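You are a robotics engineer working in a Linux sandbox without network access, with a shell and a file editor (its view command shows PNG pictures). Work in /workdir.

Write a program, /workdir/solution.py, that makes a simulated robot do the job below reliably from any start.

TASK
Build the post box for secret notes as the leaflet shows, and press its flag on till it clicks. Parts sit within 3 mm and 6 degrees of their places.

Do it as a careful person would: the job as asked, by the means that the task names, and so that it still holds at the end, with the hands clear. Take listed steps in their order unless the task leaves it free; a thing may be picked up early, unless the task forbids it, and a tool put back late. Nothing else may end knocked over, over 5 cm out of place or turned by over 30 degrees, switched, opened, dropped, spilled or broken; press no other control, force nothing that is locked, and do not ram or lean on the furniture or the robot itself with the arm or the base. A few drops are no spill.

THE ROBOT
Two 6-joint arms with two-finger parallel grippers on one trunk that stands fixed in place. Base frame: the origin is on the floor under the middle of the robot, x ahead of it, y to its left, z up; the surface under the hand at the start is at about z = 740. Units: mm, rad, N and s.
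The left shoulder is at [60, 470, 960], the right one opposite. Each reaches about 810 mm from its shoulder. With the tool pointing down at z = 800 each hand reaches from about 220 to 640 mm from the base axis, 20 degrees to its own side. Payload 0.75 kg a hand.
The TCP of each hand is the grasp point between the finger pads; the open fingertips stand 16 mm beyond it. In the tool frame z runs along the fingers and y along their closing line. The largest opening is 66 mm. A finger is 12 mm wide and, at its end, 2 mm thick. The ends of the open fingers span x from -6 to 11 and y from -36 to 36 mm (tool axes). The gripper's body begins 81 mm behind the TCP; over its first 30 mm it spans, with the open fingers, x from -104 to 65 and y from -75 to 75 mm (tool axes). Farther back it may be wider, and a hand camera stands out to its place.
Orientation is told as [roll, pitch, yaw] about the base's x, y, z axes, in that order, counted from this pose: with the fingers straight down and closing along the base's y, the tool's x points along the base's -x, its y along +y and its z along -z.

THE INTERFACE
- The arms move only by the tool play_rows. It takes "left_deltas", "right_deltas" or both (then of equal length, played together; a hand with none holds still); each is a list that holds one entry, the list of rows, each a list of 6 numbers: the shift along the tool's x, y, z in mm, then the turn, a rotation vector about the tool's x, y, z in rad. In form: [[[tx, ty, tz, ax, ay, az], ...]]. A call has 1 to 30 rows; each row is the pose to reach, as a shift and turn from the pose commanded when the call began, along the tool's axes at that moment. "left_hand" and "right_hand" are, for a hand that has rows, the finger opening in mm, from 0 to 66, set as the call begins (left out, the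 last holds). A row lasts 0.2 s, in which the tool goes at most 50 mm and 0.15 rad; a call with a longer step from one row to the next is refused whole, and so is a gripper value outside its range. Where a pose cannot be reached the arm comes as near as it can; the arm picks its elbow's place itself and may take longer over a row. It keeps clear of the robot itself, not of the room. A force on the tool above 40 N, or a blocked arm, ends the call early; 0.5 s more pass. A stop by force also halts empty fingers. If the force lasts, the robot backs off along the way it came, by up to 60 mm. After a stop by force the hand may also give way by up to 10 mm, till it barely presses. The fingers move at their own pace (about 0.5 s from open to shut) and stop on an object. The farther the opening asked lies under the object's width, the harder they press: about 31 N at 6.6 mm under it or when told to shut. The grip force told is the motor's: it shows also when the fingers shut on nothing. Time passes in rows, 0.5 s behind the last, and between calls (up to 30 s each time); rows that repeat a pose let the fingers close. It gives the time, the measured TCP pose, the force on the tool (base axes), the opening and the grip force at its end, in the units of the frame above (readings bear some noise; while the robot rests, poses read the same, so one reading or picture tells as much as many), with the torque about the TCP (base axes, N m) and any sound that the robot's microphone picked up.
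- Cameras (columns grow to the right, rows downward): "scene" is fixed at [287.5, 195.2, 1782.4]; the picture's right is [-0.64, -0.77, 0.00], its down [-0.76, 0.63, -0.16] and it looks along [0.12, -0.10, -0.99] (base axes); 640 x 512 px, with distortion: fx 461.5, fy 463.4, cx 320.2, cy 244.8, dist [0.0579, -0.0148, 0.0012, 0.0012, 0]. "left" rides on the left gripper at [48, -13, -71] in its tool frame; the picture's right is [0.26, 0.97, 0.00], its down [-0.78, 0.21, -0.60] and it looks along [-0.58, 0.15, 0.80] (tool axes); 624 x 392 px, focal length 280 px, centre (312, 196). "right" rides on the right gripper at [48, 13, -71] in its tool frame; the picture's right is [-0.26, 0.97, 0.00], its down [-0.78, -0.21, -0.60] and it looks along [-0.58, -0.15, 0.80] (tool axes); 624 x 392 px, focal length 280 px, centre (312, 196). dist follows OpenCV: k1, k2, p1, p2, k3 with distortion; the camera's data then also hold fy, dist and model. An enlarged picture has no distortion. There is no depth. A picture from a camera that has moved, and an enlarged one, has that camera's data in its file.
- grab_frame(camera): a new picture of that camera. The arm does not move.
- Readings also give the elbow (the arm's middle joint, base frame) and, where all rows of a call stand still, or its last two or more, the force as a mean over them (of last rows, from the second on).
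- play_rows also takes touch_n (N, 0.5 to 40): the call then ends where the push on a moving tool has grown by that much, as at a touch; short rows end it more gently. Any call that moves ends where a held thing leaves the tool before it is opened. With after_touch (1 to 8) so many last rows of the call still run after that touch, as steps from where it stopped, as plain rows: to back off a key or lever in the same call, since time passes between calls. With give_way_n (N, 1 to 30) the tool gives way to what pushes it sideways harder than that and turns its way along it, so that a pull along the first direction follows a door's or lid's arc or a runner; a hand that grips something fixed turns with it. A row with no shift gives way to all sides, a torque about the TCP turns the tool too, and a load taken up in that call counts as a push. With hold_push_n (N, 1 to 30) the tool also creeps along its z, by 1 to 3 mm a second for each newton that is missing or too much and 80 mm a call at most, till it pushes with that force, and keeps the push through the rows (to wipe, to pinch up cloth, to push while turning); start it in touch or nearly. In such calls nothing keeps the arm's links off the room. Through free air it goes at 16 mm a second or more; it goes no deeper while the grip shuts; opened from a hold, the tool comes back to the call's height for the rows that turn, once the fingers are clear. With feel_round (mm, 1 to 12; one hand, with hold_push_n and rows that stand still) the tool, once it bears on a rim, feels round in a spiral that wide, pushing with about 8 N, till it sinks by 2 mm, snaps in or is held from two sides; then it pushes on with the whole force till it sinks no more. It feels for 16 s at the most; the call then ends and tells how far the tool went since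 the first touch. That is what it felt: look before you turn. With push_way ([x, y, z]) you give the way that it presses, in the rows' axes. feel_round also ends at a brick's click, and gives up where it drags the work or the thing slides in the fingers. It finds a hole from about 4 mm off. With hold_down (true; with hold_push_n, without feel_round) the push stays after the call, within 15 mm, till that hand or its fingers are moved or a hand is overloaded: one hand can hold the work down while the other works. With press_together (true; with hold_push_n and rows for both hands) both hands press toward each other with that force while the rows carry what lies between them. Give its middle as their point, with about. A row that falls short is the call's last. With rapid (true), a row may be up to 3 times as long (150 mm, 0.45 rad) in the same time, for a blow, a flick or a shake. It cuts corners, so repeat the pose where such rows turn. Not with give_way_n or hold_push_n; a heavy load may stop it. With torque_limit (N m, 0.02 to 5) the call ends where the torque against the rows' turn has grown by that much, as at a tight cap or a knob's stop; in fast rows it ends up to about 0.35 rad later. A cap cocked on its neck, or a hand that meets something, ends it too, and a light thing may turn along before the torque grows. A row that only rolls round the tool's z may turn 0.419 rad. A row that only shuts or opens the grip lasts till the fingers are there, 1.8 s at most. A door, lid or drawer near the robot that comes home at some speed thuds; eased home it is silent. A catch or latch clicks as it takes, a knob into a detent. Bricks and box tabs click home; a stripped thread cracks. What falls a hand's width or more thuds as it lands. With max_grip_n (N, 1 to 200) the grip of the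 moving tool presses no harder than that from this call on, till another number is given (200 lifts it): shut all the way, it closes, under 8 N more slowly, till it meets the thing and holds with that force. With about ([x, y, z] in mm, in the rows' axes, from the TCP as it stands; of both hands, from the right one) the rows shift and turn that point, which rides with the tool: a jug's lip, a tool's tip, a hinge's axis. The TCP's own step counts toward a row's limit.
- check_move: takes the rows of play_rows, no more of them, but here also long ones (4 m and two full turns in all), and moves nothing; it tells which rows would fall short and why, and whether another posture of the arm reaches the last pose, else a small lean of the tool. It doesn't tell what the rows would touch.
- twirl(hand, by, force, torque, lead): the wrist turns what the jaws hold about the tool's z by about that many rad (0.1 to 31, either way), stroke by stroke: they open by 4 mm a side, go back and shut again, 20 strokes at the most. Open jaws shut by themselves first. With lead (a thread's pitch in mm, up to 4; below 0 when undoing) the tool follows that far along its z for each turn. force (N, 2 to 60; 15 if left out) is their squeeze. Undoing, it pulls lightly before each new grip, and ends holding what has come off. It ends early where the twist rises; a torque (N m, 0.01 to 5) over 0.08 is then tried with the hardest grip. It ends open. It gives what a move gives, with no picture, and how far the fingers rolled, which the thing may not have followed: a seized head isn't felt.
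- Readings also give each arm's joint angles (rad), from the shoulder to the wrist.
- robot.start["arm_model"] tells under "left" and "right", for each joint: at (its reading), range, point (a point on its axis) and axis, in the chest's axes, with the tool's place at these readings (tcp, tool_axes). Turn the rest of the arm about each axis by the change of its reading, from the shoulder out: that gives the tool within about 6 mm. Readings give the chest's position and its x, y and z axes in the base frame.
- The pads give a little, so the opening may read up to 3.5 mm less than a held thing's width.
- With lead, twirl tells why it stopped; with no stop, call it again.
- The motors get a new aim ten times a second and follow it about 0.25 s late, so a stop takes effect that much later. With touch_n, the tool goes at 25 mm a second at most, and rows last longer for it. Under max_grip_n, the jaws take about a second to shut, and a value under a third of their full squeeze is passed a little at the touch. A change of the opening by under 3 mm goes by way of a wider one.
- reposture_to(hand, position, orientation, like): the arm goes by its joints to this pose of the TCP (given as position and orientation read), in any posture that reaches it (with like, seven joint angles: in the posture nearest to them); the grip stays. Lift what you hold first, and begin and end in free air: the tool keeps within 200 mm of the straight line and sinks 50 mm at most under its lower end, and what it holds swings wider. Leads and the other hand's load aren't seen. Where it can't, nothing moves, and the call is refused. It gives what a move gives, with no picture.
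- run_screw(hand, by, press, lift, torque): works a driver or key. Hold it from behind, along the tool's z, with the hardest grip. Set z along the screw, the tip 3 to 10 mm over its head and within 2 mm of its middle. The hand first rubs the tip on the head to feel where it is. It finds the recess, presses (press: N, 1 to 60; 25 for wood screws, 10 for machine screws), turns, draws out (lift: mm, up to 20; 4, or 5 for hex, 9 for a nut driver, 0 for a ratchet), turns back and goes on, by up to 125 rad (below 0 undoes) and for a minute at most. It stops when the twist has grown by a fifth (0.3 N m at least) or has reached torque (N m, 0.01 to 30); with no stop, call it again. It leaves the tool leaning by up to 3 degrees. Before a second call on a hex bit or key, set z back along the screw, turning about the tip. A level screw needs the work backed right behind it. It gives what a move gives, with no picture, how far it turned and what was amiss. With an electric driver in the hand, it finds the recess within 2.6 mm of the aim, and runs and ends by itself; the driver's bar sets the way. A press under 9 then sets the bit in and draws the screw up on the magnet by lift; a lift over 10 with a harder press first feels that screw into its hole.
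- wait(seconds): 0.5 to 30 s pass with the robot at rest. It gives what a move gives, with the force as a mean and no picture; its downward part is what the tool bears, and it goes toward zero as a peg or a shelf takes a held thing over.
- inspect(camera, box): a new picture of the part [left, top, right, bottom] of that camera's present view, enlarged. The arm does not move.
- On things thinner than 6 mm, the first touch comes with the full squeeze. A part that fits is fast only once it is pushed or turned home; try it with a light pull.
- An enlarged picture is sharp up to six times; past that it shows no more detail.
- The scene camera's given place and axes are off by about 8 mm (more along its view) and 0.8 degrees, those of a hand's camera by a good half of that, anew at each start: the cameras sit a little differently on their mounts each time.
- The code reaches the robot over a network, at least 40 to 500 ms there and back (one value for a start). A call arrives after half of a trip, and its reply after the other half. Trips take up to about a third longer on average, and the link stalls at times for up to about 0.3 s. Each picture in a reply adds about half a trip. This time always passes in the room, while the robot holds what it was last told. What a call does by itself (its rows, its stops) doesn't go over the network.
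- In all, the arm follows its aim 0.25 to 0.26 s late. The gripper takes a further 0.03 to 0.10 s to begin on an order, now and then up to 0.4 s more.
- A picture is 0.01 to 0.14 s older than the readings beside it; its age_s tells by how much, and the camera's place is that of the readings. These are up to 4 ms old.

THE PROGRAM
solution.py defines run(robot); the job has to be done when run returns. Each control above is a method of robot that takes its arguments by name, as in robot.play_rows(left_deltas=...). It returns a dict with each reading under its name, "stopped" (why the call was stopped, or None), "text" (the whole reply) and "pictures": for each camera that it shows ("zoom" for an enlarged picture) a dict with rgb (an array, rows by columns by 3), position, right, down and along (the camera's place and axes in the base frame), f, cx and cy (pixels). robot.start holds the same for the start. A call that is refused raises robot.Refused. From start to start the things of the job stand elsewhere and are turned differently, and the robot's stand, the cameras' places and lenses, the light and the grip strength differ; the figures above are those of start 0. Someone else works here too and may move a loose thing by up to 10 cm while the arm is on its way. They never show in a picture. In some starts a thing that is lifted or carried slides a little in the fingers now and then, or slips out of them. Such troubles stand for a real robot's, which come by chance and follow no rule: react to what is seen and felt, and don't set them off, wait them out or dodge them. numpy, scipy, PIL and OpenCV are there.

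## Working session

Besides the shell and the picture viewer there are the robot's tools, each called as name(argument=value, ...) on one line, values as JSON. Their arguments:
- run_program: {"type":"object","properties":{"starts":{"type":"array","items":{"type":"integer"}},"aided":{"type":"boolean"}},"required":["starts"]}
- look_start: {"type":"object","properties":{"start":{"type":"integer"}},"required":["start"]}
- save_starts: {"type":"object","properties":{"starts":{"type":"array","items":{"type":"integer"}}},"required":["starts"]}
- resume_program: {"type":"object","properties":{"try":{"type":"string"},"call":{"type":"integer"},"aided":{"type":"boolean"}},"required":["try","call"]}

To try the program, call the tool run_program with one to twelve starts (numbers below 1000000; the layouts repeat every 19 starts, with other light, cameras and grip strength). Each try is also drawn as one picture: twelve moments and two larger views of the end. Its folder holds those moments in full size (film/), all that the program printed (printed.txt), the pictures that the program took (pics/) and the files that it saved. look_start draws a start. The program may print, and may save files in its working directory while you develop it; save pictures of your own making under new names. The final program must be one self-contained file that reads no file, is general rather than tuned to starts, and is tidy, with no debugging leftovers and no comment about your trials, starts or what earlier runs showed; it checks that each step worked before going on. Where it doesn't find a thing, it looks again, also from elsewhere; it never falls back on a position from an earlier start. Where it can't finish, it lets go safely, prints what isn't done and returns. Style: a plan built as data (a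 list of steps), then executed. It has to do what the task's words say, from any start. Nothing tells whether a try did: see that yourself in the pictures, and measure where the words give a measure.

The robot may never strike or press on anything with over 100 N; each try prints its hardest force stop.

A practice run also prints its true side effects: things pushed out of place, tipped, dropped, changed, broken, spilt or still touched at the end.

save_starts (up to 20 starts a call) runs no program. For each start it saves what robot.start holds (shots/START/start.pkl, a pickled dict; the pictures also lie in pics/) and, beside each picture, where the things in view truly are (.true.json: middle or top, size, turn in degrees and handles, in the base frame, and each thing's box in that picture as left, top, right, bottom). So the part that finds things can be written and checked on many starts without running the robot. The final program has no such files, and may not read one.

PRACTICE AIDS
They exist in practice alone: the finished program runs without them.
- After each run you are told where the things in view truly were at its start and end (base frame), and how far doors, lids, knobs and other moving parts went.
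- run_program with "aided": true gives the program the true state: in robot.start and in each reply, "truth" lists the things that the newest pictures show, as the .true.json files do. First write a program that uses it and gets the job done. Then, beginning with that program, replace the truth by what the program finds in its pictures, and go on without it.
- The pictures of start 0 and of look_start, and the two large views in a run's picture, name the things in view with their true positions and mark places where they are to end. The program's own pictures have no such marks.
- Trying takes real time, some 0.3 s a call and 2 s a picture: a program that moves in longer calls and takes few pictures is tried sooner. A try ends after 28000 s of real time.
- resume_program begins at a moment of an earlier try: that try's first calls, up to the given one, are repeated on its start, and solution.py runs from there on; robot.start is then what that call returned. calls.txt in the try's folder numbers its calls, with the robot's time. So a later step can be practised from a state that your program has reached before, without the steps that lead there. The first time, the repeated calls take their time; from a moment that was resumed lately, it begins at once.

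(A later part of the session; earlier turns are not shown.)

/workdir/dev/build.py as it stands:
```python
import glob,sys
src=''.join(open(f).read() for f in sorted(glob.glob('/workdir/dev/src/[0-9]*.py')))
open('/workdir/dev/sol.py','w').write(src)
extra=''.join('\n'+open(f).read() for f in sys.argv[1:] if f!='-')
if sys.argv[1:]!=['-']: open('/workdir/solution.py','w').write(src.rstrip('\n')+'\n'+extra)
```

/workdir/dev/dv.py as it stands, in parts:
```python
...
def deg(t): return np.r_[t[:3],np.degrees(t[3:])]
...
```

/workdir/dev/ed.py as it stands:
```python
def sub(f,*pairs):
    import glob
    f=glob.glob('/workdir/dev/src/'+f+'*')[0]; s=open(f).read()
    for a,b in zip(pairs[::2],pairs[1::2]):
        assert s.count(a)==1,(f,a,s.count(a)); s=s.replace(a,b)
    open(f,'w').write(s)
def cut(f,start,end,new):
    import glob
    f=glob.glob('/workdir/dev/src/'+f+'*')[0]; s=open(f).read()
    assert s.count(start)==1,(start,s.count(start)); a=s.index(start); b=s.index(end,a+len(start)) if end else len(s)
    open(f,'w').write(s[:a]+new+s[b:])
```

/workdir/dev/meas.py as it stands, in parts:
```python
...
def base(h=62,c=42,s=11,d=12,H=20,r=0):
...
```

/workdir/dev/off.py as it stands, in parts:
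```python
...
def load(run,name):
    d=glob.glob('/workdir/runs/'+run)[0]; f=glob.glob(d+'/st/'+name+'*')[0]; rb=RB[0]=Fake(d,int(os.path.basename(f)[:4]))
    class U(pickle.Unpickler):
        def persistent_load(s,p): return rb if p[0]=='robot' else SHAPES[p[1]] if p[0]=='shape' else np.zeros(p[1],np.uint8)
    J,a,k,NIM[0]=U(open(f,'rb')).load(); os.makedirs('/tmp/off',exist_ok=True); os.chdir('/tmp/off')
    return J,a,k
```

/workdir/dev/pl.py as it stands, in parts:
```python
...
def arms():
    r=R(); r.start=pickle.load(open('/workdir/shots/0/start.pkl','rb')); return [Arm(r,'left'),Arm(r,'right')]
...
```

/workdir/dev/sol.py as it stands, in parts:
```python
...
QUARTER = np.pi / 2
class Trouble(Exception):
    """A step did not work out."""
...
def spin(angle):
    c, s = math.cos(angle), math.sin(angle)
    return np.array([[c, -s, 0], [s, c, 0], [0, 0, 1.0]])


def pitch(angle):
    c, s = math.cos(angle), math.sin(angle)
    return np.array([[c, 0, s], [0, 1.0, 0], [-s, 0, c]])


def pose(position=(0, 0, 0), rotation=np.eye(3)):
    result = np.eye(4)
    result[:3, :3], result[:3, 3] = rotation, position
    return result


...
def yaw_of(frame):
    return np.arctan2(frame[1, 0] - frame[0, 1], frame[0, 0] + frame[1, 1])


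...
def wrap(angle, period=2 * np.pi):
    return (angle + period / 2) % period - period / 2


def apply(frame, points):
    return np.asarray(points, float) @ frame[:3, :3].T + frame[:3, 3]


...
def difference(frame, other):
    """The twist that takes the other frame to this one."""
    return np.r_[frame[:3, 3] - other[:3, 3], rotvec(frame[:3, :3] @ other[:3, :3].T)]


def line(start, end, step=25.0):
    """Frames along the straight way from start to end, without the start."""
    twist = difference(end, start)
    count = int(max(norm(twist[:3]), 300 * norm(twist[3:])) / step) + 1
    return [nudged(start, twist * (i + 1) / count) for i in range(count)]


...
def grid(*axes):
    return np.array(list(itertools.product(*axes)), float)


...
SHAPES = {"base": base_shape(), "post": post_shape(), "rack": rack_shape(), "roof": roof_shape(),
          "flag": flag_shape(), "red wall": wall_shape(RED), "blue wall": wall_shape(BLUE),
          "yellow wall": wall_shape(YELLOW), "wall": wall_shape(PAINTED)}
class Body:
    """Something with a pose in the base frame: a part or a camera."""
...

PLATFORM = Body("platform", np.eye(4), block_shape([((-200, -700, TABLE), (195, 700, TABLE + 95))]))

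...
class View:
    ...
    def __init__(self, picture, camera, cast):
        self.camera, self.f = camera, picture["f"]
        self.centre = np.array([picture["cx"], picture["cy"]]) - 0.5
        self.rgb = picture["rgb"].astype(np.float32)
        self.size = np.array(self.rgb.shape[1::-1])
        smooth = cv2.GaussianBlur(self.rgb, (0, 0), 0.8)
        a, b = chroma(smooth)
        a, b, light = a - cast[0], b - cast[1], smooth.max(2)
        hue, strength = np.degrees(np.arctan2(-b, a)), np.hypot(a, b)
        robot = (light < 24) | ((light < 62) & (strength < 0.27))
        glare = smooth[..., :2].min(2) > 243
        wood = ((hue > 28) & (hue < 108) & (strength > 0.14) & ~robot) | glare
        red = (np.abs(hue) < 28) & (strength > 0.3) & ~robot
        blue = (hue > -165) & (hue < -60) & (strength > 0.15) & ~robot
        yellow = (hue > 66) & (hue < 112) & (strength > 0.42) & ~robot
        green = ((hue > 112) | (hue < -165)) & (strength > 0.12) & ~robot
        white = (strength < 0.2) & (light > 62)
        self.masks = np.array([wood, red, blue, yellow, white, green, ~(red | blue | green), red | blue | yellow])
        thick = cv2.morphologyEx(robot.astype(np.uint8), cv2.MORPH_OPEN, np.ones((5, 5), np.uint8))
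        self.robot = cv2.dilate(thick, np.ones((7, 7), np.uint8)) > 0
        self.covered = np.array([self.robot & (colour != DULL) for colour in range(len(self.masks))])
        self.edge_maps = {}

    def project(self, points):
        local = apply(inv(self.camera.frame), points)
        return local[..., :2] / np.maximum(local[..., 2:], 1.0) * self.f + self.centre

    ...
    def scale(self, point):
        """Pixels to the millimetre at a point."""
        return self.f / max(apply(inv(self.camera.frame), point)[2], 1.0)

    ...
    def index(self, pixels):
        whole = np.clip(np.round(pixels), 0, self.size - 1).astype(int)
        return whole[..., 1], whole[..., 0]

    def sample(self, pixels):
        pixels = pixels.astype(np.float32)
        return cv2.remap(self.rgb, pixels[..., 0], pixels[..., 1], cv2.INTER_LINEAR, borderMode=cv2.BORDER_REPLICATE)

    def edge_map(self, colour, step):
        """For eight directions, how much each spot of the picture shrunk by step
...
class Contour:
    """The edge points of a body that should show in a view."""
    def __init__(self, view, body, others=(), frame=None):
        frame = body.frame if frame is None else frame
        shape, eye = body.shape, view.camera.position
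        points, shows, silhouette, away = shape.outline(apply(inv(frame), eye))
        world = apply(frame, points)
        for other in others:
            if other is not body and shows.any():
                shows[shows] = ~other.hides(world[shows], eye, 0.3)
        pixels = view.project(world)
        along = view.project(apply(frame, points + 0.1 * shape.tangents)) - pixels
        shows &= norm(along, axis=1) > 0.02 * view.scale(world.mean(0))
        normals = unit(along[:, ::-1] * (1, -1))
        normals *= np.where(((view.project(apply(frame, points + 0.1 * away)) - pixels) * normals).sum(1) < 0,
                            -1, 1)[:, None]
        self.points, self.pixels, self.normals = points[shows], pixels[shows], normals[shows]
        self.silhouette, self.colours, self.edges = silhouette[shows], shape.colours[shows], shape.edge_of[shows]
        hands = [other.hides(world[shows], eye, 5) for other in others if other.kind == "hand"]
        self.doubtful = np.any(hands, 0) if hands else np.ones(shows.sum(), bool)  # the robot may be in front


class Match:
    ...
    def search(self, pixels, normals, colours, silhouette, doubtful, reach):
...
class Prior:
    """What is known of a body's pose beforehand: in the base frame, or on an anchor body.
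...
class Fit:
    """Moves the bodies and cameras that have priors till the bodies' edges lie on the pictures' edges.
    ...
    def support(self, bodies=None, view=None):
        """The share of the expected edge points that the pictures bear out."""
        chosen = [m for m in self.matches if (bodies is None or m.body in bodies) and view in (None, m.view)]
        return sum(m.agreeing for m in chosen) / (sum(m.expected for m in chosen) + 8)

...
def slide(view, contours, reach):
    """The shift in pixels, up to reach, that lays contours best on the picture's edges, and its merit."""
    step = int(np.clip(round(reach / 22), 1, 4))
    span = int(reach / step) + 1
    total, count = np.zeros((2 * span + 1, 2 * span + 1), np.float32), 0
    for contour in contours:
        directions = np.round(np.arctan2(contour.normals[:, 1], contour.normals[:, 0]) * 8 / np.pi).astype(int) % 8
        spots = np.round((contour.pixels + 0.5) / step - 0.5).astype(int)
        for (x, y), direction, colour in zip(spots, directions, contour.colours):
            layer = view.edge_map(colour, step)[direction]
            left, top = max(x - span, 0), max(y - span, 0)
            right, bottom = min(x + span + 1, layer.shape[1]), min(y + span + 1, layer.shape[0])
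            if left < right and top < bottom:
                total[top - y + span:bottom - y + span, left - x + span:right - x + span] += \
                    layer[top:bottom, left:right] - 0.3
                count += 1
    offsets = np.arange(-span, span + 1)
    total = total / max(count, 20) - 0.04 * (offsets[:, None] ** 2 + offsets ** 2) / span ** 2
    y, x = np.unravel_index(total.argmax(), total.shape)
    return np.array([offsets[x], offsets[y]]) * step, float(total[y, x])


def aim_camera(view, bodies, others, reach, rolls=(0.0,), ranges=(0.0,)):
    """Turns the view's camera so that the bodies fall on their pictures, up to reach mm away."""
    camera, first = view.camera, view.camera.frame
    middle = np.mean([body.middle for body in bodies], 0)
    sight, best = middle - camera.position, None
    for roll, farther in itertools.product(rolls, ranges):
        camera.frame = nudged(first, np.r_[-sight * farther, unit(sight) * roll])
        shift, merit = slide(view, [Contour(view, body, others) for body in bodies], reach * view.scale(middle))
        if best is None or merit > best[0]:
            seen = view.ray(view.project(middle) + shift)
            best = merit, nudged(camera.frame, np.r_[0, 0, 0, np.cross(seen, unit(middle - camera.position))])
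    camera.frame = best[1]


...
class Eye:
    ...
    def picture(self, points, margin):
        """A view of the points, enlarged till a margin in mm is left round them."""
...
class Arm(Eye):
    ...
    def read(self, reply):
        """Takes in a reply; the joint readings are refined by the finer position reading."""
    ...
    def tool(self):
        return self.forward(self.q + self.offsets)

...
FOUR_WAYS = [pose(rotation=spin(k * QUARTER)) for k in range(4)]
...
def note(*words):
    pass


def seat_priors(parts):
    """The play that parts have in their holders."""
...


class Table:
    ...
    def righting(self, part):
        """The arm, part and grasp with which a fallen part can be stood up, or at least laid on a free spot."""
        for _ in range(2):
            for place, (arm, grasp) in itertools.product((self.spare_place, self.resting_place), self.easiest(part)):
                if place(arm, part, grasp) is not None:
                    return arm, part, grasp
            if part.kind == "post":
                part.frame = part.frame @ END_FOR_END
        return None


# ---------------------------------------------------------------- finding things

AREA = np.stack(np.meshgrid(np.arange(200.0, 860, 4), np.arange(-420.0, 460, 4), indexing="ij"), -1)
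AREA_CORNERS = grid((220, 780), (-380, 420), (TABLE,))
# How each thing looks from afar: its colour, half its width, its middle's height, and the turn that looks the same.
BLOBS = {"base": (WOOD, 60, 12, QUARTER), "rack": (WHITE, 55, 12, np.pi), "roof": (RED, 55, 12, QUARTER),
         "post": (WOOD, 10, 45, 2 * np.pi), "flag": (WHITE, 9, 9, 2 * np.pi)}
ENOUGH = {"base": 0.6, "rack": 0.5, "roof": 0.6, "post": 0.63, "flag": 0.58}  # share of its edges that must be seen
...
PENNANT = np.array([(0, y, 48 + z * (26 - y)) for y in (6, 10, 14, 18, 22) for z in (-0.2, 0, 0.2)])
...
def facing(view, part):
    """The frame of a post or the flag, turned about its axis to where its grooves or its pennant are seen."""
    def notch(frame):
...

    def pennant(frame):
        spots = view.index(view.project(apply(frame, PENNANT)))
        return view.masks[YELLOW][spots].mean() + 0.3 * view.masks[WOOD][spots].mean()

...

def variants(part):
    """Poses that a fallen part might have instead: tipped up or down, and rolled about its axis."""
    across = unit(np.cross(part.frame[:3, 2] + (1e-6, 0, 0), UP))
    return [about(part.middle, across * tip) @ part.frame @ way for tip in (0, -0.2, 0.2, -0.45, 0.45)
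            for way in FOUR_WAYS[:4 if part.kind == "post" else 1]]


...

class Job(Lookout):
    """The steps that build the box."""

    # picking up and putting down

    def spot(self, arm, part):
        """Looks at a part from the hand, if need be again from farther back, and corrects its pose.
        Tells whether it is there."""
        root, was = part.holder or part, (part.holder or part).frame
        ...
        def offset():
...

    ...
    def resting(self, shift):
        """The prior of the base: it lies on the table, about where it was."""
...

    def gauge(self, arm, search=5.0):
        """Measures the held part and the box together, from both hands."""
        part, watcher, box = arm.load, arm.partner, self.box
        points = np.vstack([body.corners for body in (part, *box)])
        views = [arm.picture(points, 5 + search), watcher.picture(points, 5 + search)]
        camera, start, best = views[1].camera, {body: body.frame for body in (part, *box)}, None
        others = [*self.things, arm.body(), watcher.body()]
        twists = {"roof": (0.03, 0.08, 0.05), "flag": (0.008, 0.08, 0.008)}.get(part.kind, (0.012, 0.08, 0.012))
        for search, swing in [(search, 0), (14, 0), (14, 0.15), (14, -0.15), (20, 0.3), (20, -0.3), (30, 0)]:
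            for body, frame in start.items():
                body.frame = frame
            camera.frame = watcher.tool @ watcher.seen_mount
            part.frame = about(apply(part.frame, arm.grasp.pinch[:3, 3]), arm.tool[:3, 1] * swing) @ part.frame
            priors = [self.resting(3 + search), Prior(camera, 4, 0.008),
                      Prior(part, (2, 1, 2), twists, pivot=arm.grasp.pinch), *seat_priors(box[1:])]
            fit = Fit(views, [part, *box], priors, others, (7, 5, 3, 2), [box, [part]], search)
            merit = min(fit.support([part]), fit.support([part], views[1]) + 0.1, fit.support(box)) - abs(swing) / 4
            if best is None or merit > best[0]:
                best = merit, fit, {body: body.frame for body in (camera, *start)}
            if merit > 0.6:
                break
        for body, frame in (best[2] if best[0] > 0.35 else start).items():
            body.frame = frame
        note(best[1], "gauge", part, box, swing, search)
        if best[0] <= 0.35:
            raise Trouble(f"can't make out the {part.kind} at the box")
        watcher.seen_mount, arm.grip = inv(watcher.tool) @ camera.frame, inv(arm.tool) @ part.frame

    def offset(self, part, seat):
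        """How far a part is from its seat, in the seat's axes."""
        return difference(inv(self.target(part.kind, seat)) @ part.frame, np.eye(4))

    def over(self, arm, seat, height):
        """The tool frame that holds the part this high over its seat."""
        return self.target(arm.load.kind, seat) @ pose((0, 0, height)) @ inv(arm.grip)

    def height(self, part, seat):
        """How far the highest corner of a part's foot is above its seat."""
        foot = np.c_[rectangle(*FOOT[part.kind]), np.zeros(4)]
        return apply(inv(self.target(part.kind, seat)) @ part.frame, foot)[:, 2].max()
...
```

View /tmp/a.png

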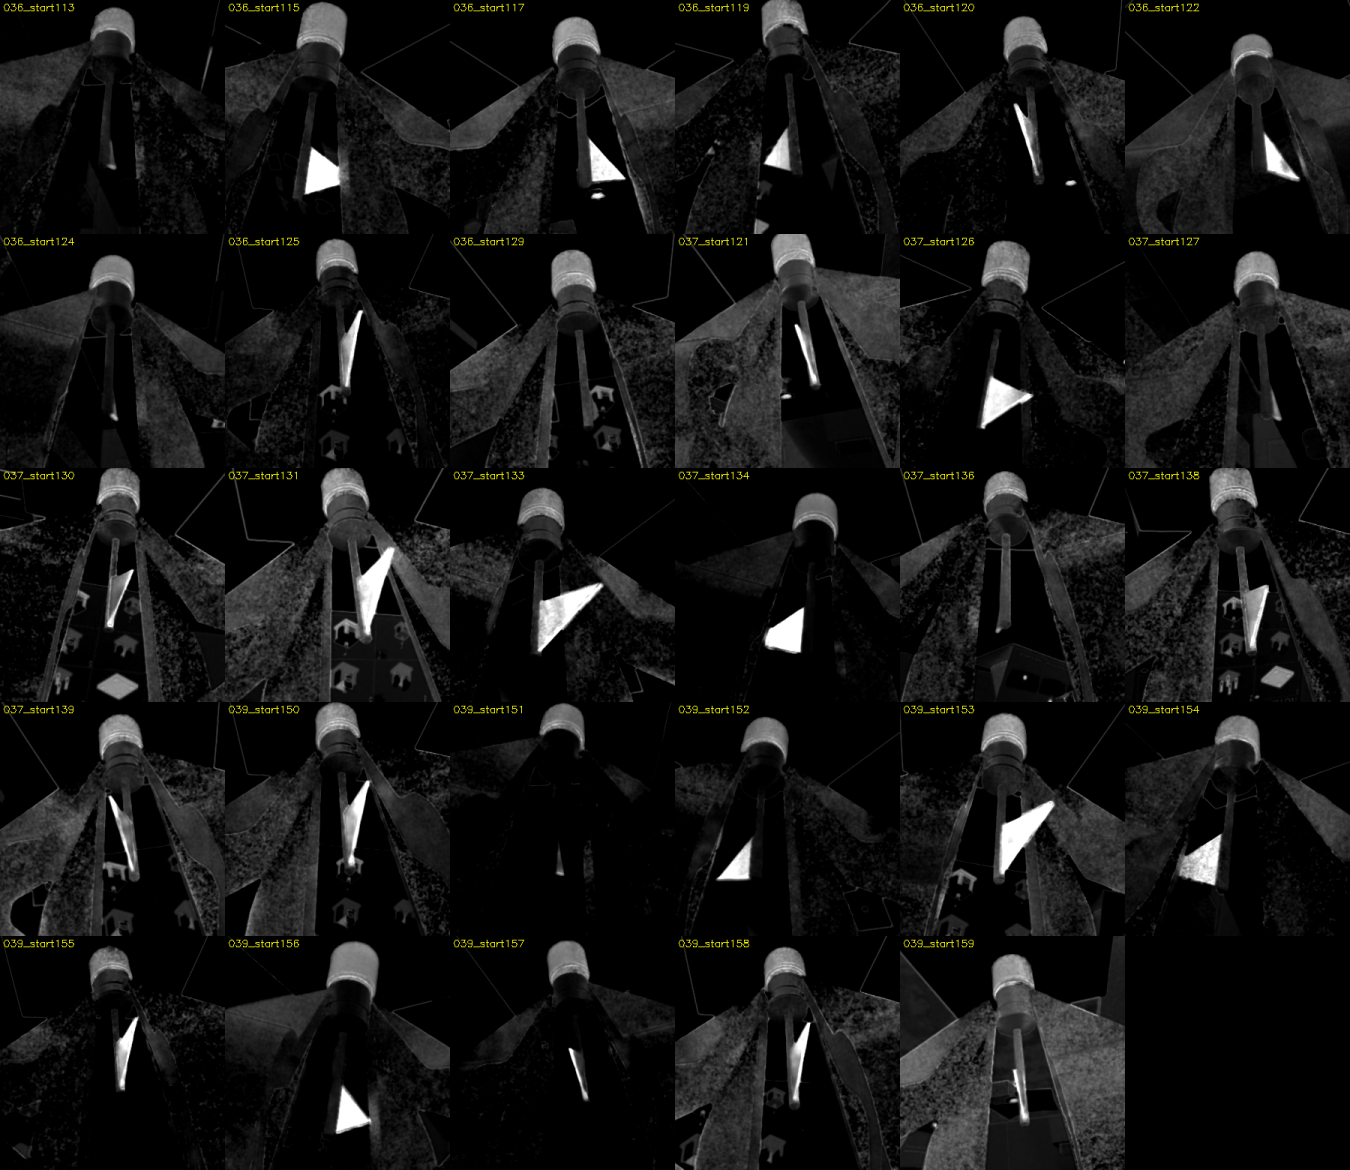

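```bash
cd /workdir/dev; cp -r src src_039; cat /tmp/t8.py; python - <<'E'
from ed import *
sub('30','''        self.masks = np.array([wood,''','''        self.yellowness = np.clip((-b - np.abs(a - 0.2) / 2 - 0.25) / 0.4, 0, 1).astype(np.float32)
        self.masks = np.array([wood,''',
'''    def sample(self, pixels):
        pixels = pixels.astype(np.float32)
        return cv2.remap(self.rgb, pixels[..., 0], pixels[..., 1], cv2.INTER_LINEAR, borderMode=cv2.BORDER_REPLICATE)
''','''    def sample(self, pixels, image=None):
        x, y = np.moveaxis(pixels.astype(np.float32), -1, 0)
        return cv2.remap(self.rgb if image is None else image, x, y, cv2.INTER_LINEAR, borderMode=cv2.BORDER_REPLICATE)
''',
'''        self.doubtful = np.any(hands, 0) if hands else np.ones(shows.sum(), bool)  # the robot may be in front
''','''        self.doubtful = np.any(hands, 0) if hands else np.ones(shows.sum(), bool)  # the robot may be in front
        self.directions = np.round(np.arctan2(self.normals[:, 1], self.normals[:, 0]) * 8 / np.pi).astype(int) % 8
''',
'''        directions = np.round(np.arctan2(contour.normals[:, 1], contour.normals[:, 0]) * 8 / np.pi).astype(int) % 8
''','',
'zip(spots, directions, contour.colours)','zip(spots, contour.directions, contour.colours)',
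'''def aim_camera(''','''def edge_merits(view, body, others, frames):
    """How well a body's contour would lie on a picture's edges at each of many frames near its own."""
    contour, step = Contour(view, body, others), int(np.clip(round(0.7 * view.scale(body.middle)), 1, 4))
    pixels = view.project(contour.points @ frames[:, :3, :3].transpose(0, 2, 1) + frames[:, None, :3, 3])
    total, inside = np.zeros(len(frames)), view.inside(pixels)
    rows, columns = view.index((pixels + 0.5) / step - 0.5)
    for i, (colour, direction) in enumerate(zip(contour.colours, contour.directions)):
        layer = view.edge_map(colour, step)[direction]
        total += inside[:, i] * (layer[np.minimum(rows[:, i], layer.shape[0] - 1),
                                       np.minimum(columns[:, i], layer.shape[1] - 1)] - 0.3)
    return total / max(len(contour.points), 20)


def aim_camera(''')
cut('80','''    def gauge(self, arm, search=5.0):''','''    def offset(self, part, seat):''','''    def gauge(self, arm, search=5.0):
        """Measures the held part, which may have slipped in the fingers, and the box together, from both hands."""
        part, watcher, box = arm.load, arm.partner, self.box
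        points = np.vstack([body.corners for body in (part, *box)])
        views = [arm.picture(points, 5 + search), watcher.picture(points, 5 + search)]
        camera, others = views[1].camera, [*self.things, arm.body(), watcher.body()]
        camera.frame = watcher.tool @ watcher.seen_mount
        before = Poses(camera, part, *box)

        def priors():
            return [self.resting(3 + search), Prior(camera, 4, 0.008), *seat_priors(box[1:])]

        for reach in (search, 18, 30):
            before.restore()
            box_priors = priors()
            if Fit(views, box, box_priors, others, (7, 5, 3), [box], reach).support() > 0.6:
                break
        aligned, results = Poses(camera, part, *box), []
        for frame in slipped_frames(views, part, arm.tool, arm.grasp, others):
            aligned.restore()
            part.frame = frame
            for reaches in [(5, 3, 2)] * (1 + (part.kind == "flag")):
                if part.kind == "flag":
                    part.frame = facing(views[0], part)
                held = Prior(part, (2, 1, 2), SWAY.get(part.kind, (0.012, 0.08, 0.012)), pivot=arm.grasp.pinch)
                fit = Fit(views, [part, *box], [*box_priors, held], others, reaches)
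            merit = min(fit.support([part]), fit.support([part], views[1]) + 0.1)
            results.append((merit, fit, Poses(camera, part, *box)))
            if merit > 0.75:
                break
        merit, fit, poses = max(results, key=lambda result: result[0])
        poses.restore()
        note(fit, "gauge", part, box, len(results), reach)
        if min(merit, fit.support(box)) <= 0.35:
            before.restore()
            raise Trouble(f"can't make out the {part.kind} at the box")
        watcher.seen_mount, arm.grip = inv(watcher.tool) @ camera.frame, inv(arm.tool) @ part.frame

''')
sub('80','''class Job(Lookout):''','''# How a part may slip between the pads: shifts along the tool's axes and a swing about the closing line.
SLIPS = grid(np.arange(-4, 5) * 1.5, (-1, 0, 1), np.arange(-5, 8) * 1.5, np.arange(-12, 13) * 0.03)
SLIP_FRAMES = np.array([pose(slip[:3], pitch(slip[3])) for slip in SLIPS])
SWAY = {"roof": (0.03, 0.08, 0.05), "flag": (0.008, 0.08, 0.008)}  # how far round things turn besides


def slipped_frames(views, part, tool, grasp, others):
    """The frames that a held part most likely has, going by the pictures: all unlike, the best first."""
    pinch = pose(apply(part.frame, grasp.pinch[:3, 3]), tool[:3, :3])
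    frames = pinch @ SLIP_FRAMES @ inv(pinch) @ part.frame
    merits = sum(edge_merits(view, part, others, frames) for view in views)
    merits -= 0.03 * norm(SLIPS / (6, 2, 8, 0.2), axis=1)
    chosen = []
    for _ in range(4):
        chosen.append(frames[merits.argmax()])
        merits[norm((SLIPS - SLIPS[merits.argmax()]) / (2.5, 2.5, 2.5, 0.06), axis=1) < 1.3] = -np.inf
    return chosen[:1] + [part.frame] + chosen[1:]


class Job(Lookout):''')
sub('20','''PLATFORM = Body(''','''class Poses:
    """The frames that some bodies have now, to go back to."""

    def __init__(self, *bodies):
        self.frames = {body: body.frame for body in bodies}

    def restore(self):
        for body, frame in self.frames.items():
            body.frame = frame


PLATFORM = Body(''')
cut('70','''    def pennant(frame):''','''def variants(part):''','''    if part.kind == "post":
        frames = [part.frame @ way for way in FOUR_WAYS]
        notches = np.array([notch(frame) for frame in frames])
        scores = notches + np.roll(notches, -1)
        return frames[scores.argmax()] if scores.max() > scores[0] + 0.15 else part.frame
    frames = [part.frame @ pose(rotation=spin(angle)) for angle in np.radians(np.arange(360))]
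    spots = view.project(np.array([apply(frame, PENNANT) for frame in frames]))
    scores = gaussian_filter1d(view.sample(spots, view.yellowness).mean(1), 3.0, mode="wrap")
    return frames[scores.argmax()] if scores.max() > np.median(scores) + 0.2 else part.frame


''')
E
python build.py -
cat > /tmp/g1.py <<'E'
exec(open('/workdir/dev/off.py').read())
import io,contextlib
def st(f):
    class U(pickle.Unpickler):
        def persistent_load(s,p): return None if p[0]=='robot' else SHAPES[p[1]] if p[0]=='shape' else None
    return U(open(f,'rb')).load()
kind=sys.argv[1]; pats=sys.argv[2:]
for pat in pats:
  for d in sorted(glob.glob('/workdir/runs/'+pat.split(':')[0]+'*')):
    L={int(l.split()[0]):l for l in open(d+'/log.txt') if ' gauge ' in l}
    fs=sorted(glob.glob(d+'/st/'+(pat.split(':')+[''])[1]+'*gauge*'))
    for f in fs:
        J,a,k,_=st(f)
        if kind!='all' and kind not in a[0].load.kind: continue
        n=os.path.basename(f); J,a,k=load(os.path.basename(d),n); arm=a[0]
        J.arms[0].partner,J.arms[1].partner=J.arms[::-1]
        g0=arm.grip; buf=io.StringIO(); t=time.time()
        try:
            with contextlib.redirect_stdout(buf): J.gauge(*a,**k)
        except Trouble as e: buf.write('TROUBLE')
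        old=re.search(r'part (\[.*?\])',L[int(n[:4])+2])[1]; s=buf.getvalue()
        v=re.search(r'v\d+',s)[0]; os.rename(v+'.jpg','%s_%s.jpg'%(d[-3:],n[:4]))
        x=deg(difference(arm.grip@arm.grasp.pinch,g0@arm.grasp.pinch))
        yaw=np.degrees(wrap(yaw_of(arm.load.frame)-yaw_of(J.base.frame),QUARTER))
        print(d[-12:],n[:4],arm.load.kind[:4],'old',old,'new',re.search(r'part (.*) base',s)[1],x.round(1),'yaw %.1f'%yaw,'%.1fs'%(time.time()-t),'TROUBLE'*('TROUBLE' in s),flush=True)
E
python /tmp/g1.py flag 039_
```

```text
# replay the first survey of each run: does the stricter evidence still find everything?
exec(open('/workdir/dev/off.py').read())
import multiprocessing as mp
def one(f):
    run,n=f.split('/')[-3],f.split('/')[-1][:4]
    J,a,k=load(run,n+'_survey'); out=[]
    for arm in J.arms: arm.move=arm.follow=lambda *a,**k:None
    def nt(*w):
        if isinstance(w[0],Fit) and w[1]=='sight': out.append('%s %.2f/%.2f'%(w[3][:2],w[0].support(),w[0].evidence))
        if w[0]=='edge': out.append('edge %d'%w[1]); raise KeyError
    globals()['note']=nt
    rb=RB[0]; rb.todo=[t for t in rb.todo]
    try: J.survey()
    except Exception as e: out.append(repr(e)[:20])
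    return run+' '+' '.join(out)
fs=[sorted(glob.glob(d+'/st/*_survey.pkl'))[1] for d in sorted(glob.glob('/workdir/runs/03[78]*'))]
with mp.Pool(2) as P:
    for r in P.map(one,fs): print(r[:230])
039_start150 0788 flag old [0.73, 0.67] new [0.71, 0.67] box [0.83, 0.84] (1, 12) [ 1.5  1.   1.6 -0.3  2.7 -1. ] yaw 1.4 3.8s 
039_start150 0794 flag old [0.78, 0.6] new [0.75, 0.65] box [0.84, 0.86] (3, 5.0) [-0.2  0.  -0.5 -1.2  2.3 -2.8] yaw 3.2 6.3s 
039_start150 0801 flag old [0.69, 0.7] new [0.7, 0.7] box [0.85, 0.86] (1, 5.0) [-0.1 -0.1  0.6 -0.3  0.8 -1. ] yaw 0.9 4.4s 
039_start151 0447 flag old [0.76, 0.74] new [0.75, 0.74] box [0.86, 0.82] (1, 12) [-0.7 -0.1  1.8 -0.  -0.3  0.2] yaw -0.3 5.0s 
039_start151 0453 flag old [0.85, 0.66] new [0.78, 0.72] box [0.81, 0.85] (1, 5.0) [-0.   0.1  0.2  0.1 -0.1  0.2] yaw -0.3 4.8s 
039_start151 0460 flag old [0.79, 0.72] new [0.77, 0.72] box [0.77, 0.82] (1, 5.0) [ 0.  -0.1 -0.2 -0.  -0.7  0.1] yaw 0.1 4.7s 
039_start152 0575 flag old [0.21, 0.58] new [0.6, 0.76] box [0.85, 0.85] (1, 12) [ 0.7 -0.5  2.1 -0.4 -1.5 -2.1] yaw 2.4 4.1s 
039_start152 0581 flag old [0.56, 0.77] new [0.37, 0.57] box [0.8, 0.87] (5, 5.0) [  2.2  -1.   -9.   16.4  -0.9 167.2] yaw 11.9 8.6s 
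039_start152 0587 flag old [0.56, 0.69] new [0.65, 0.75] box [0.81, 0.88] (1, 5.0) [-0.1  0.4  0.3 -0.5  0.4 -1.9] yaw 1.9 4.3s 
039_start153 0473 flag old [0.46, 0.57] new [0.66, 0.68] box [0.8, 0.84] (5, 12) [ -1.   -0.    0.7  -2.6   1.  -14.8] yaw 15.6 9.3s 
039_start153 0479 flag old [0.51, 0.62] new [0.65, 0.59] box [0.77, 0.86] (5, 5.0) [ -1.4   0.2   0.   -0.7   9.2 -13. ] yaw 12.9 8.4s 
039_start153 0486 flag old [0.57, 0.56] new [0.66, 0.63] box [0.75, 0.86] (5, 5.0) [ -1.6   0.3  -0.2  -0.4  10.3 -13. ] yaw 13.0 8.5s 
039_start153 0490 flag old [0.44, 0.33] new [0.69, 0.48] box [0.65, 0.85] (5, 5.0) [ -1.5  -0.4  -1.8  -0.8  12.1 -13. ] yaw 12.7 7.9s 
039_start153 0497 flag old [0.5, 0.23] new [0.68, 0.7] box [0.82, 0.83] (5, 5.0) [ -5.    1.2  -3.7   1.6  23.4 -12. ] yaw 12.2 7.0s 
039_start153 0509 flag old [0.47, 0.28] new [0.74, 0.47] box [0.8, 0.86] (5, 12) [ -4.7   1.1  -0.5   2.   20.6 -27.1] yaw 26.8 7.8s 
039_start153 0578 flag old [0.32, 0.3] new [0.59, 0.65] box [0.85, 0.86] (5, 12) [-0.2 -0.   0.3  1.8 -1.5 16.9] yaw -17.6 8.4s 
039_start153 0586 flag old [0.47, 0.46] new [0.43, 0.36] box [0.74, 0.83] (5, 5.0) [-0.3  0.1 -0.6 -0.2  3.9 -1. ] yaw 1.0 7.4s 
039_start153 0590 flag old [0.52, 0.41] new [0.54, 0.42] box [0.84, 0.87] (5, 5.0) [ -3.    1.5   9.1  23.3  -1.6 155.3] yaw 23.0 6.7s 
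039_start153 0597 flag old [0.64, 0.53] new [0.28, 0.29] box [0.85, 0.84] (5, 5.0) [0. 0. 0. 0. 0. 0.] yaw 0.0 6.7s TROUBLE
039_start153 0603 flag old [0.65, 0.53] new [0.68, 0.53] box [0.86, 0.85] (5, 5.0) [-0.1  0.4  0.3  2.7  0.2 11.8] yaw -12.6 7.3s 
039_start153 0610 flag old [0.61, 0.67] new [0.67, 0.7] box [0.82, 0.86] (1, 5.0) [ 0.  -0.3  0.   2.2  0.7 11.5] yaw -11.8 3.8s 
039_start153 0617 flag old [0.61, 0.59] new [0.62, 0.66] box [0.85, 0.87] (5, 5.0) [-0.1  0.1  0.1  2.6 -1.1 12.8] yaw -13.5 6.3s 
039_start154 0532 flag old [0.83, 0.71] new [0.76, 0.68] box [0.75, 0.82] (1, 12) [ -0.5   0.8   1.6  -4.5   0.  -26.6] yaw 27.1 4.1s 
039_start154 0539 flag old [0.85, 0.74] new [0.58, 0.64] box [0.79, 0.82] (5, 5.0) [ -0.3  -0.1   0.3  -3.6  -4.7 -24.5] yaw 24.9 8.6s 
039_start154 0545 flag old [0.79, 0.82] new [0.76, 0.54] box [0.85, 0.82] (5, 5.0) [ -0.1   0.1   0.3  -4.7   0.  -27.6] yaw 28.1 8.4s 
039_start155 0478 flag old [0.35, 0.68] new [0.76, 0.76] box [0.82, 0.8] (1, 12) [-0.7  0.9  4.4  1.1  2.4  1.8] yaw -1.7 4.1s 
039_start155 0484 flag old [0.47, 0.74] new [0.38, 0.71] box [0.68, 0.82] (5, 5.0) [ -0.5   0.7   0.3  -4.8   3.  -29.7] yaw 30.0 8.7s 
039_start155 0491 flag old [0.37, 0.79] new [0.38, 0.78] box [0.67, 0.81] (5, 5.0) [ -1.8   1.   -0.6  -4.4   3.8 -27.6] yaw 28.2 7.8s 
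039_start155 0499 flag old [0.18, 0.69] new [0.77, 0.7] box [0.82, 0.81] (3, 5.0) [ 3.8 -2.3  0.7  0.1 -0.5 -1.1] yaw 0.7 5.4s 
039_start155 0506 flag old [0.39, 0.69] new [0.5, 0.71] box [0.68, 0.8] (5, 5.0) [  1.5  -1.6   0.3  -5.4   1.7 -26.4] yaw 27.4 8.5s 
039_start155 0513 flag old [0.29, 0.77] new [0.41, 0.76] box [0.77, 0.8] (5, 5.0) [  0.1   0.1   0.1  -5.8   2.  -26.4] yaw 27.0 7.0s 
039_start155 0520 flag old [0.64, 0.6] new [0.34, 0.74] box [0.67, 0.84] (5, 5.0) [ -3.2   0.7   0.3  -5.7  -0.8 -20.3] yaw 20.8 7.0s 
039_start156 0451 flag old [0.73, 0.76] new [0.78, 0.75] box [0.78, 0.76] (1, 12) [-1.7  0.1  0.4  1.6 -1.9  2.5] yaw -2.8 3.5s 
039_start156 0457 flag old [0.69, 0.76] new [0.71, 0.78] box [0.82, 0.79] (1, 5.0) [ 0.2 -0.1 -0.   1.9  0.3  3.5] yaw -4.1 4.5s 
039_start156 0464 flag old [0.72, 0.72] new [0.73, 0.71] box [0.81, 0.79] (1, 5.0) [ 0.1 -0.1 -0.   2.5 -0.1  4.1] yaw -4.7 3.5s 
039_start157 0567 flag old [0.65, 0.5] new [0.7, 0.67] box [0.86, 0.84] (5, 12) [ 0.5 -0.1  0.8 -0.5  0.1 -1.8] yaw 2.2 7.0s 
039_start157 0573 flag old [0.77, 0.73] new [0.77, 0.67] box [0.79, 0.87] (1, 5.0) [ 0.3  0.3 -0.2  0.2 -8.3  0.2] yaw -0.1 3.7s 
039_start157 0580 flag old [0.78, 0.64] new [0.73, 0.69] box [0.88, 0.9] (1, 5.0) [ 0.2  0.1 -0.1 -0.3 -1.9 -1.3] yaw 1.0 3.7s 
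039_start157 0584 flag old [0.86, 0.55] new [0.77, 0.45] box [0.87, 0.86] (5, 5.0) [   0.     0.1   -0.4  -60.2   -1.1 -161.2] yaw -7.9 6.1s 
039_start157 0592 flag old [0.75, 0.66] new [0.69, 0.52] box [0.9, 0.84] (5, 5.0) [   0.3    0.     0.2  -56.3   -0.8 -161.5] yaw -9.1 5.9s 
039_start157 0599 flag old [0.77, 0.65] new [0.67, 0.45] box [0.86, 0.87] (5, 5.0) [   0.2    0.    -0.1  -59.7   -0.5 -160.2] yaw -8.8 5.7s 
039_start158 0474 flag old [0.7, 0.69] new [0.73, 0.67] box [0.84, 0.85] (3, 12) [ 0.8  0.4 -0.8  0.4  0.4  0.9] yaw -0.5 4.5s 
039_start158 0480 flag old [0.67, 0.65] new [0.67, 0.71] box [0.86, 0.85] (5, 5.0) [ 0.1 -0.1 -0.1  0.2  0.5 -1.1] yaw 1.1 5.5s 
039_start158 0486 flag old [0.62, 0.72] new [0.61, 0.75] box [0.79, 0.87] (2, 5.0) [-0.  -0.2 -0.   0.3  0.3 -1.1] yaw 1.3 3.4s 
039_start159 0560 flag old [0.74, 0.69] new [0.66, 0.59] box [0.83, 0.81] (5, 12) [  -2.6   -0.1    0.7  -54.4   -0.2 -152.5] yaw -18.2 5.9s 
039_start159 0566 flag old [0.59, 0.71] new [0.69, 0.54] box [0.73, 0.79] (5, 5.0) [  -0.7    0.     0.6  -55.3    0.4 -152.3] yaw -18.1 5.1s 
039_start159 0572 flag old [0.48, 0.56] new [0.59, 0.42] box [0.72, 0.84] (5, 5.0) [   0.2   -0.1    0.1  -58.6   -1.4 -154.3] yaw -15.1 5.2s 
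```

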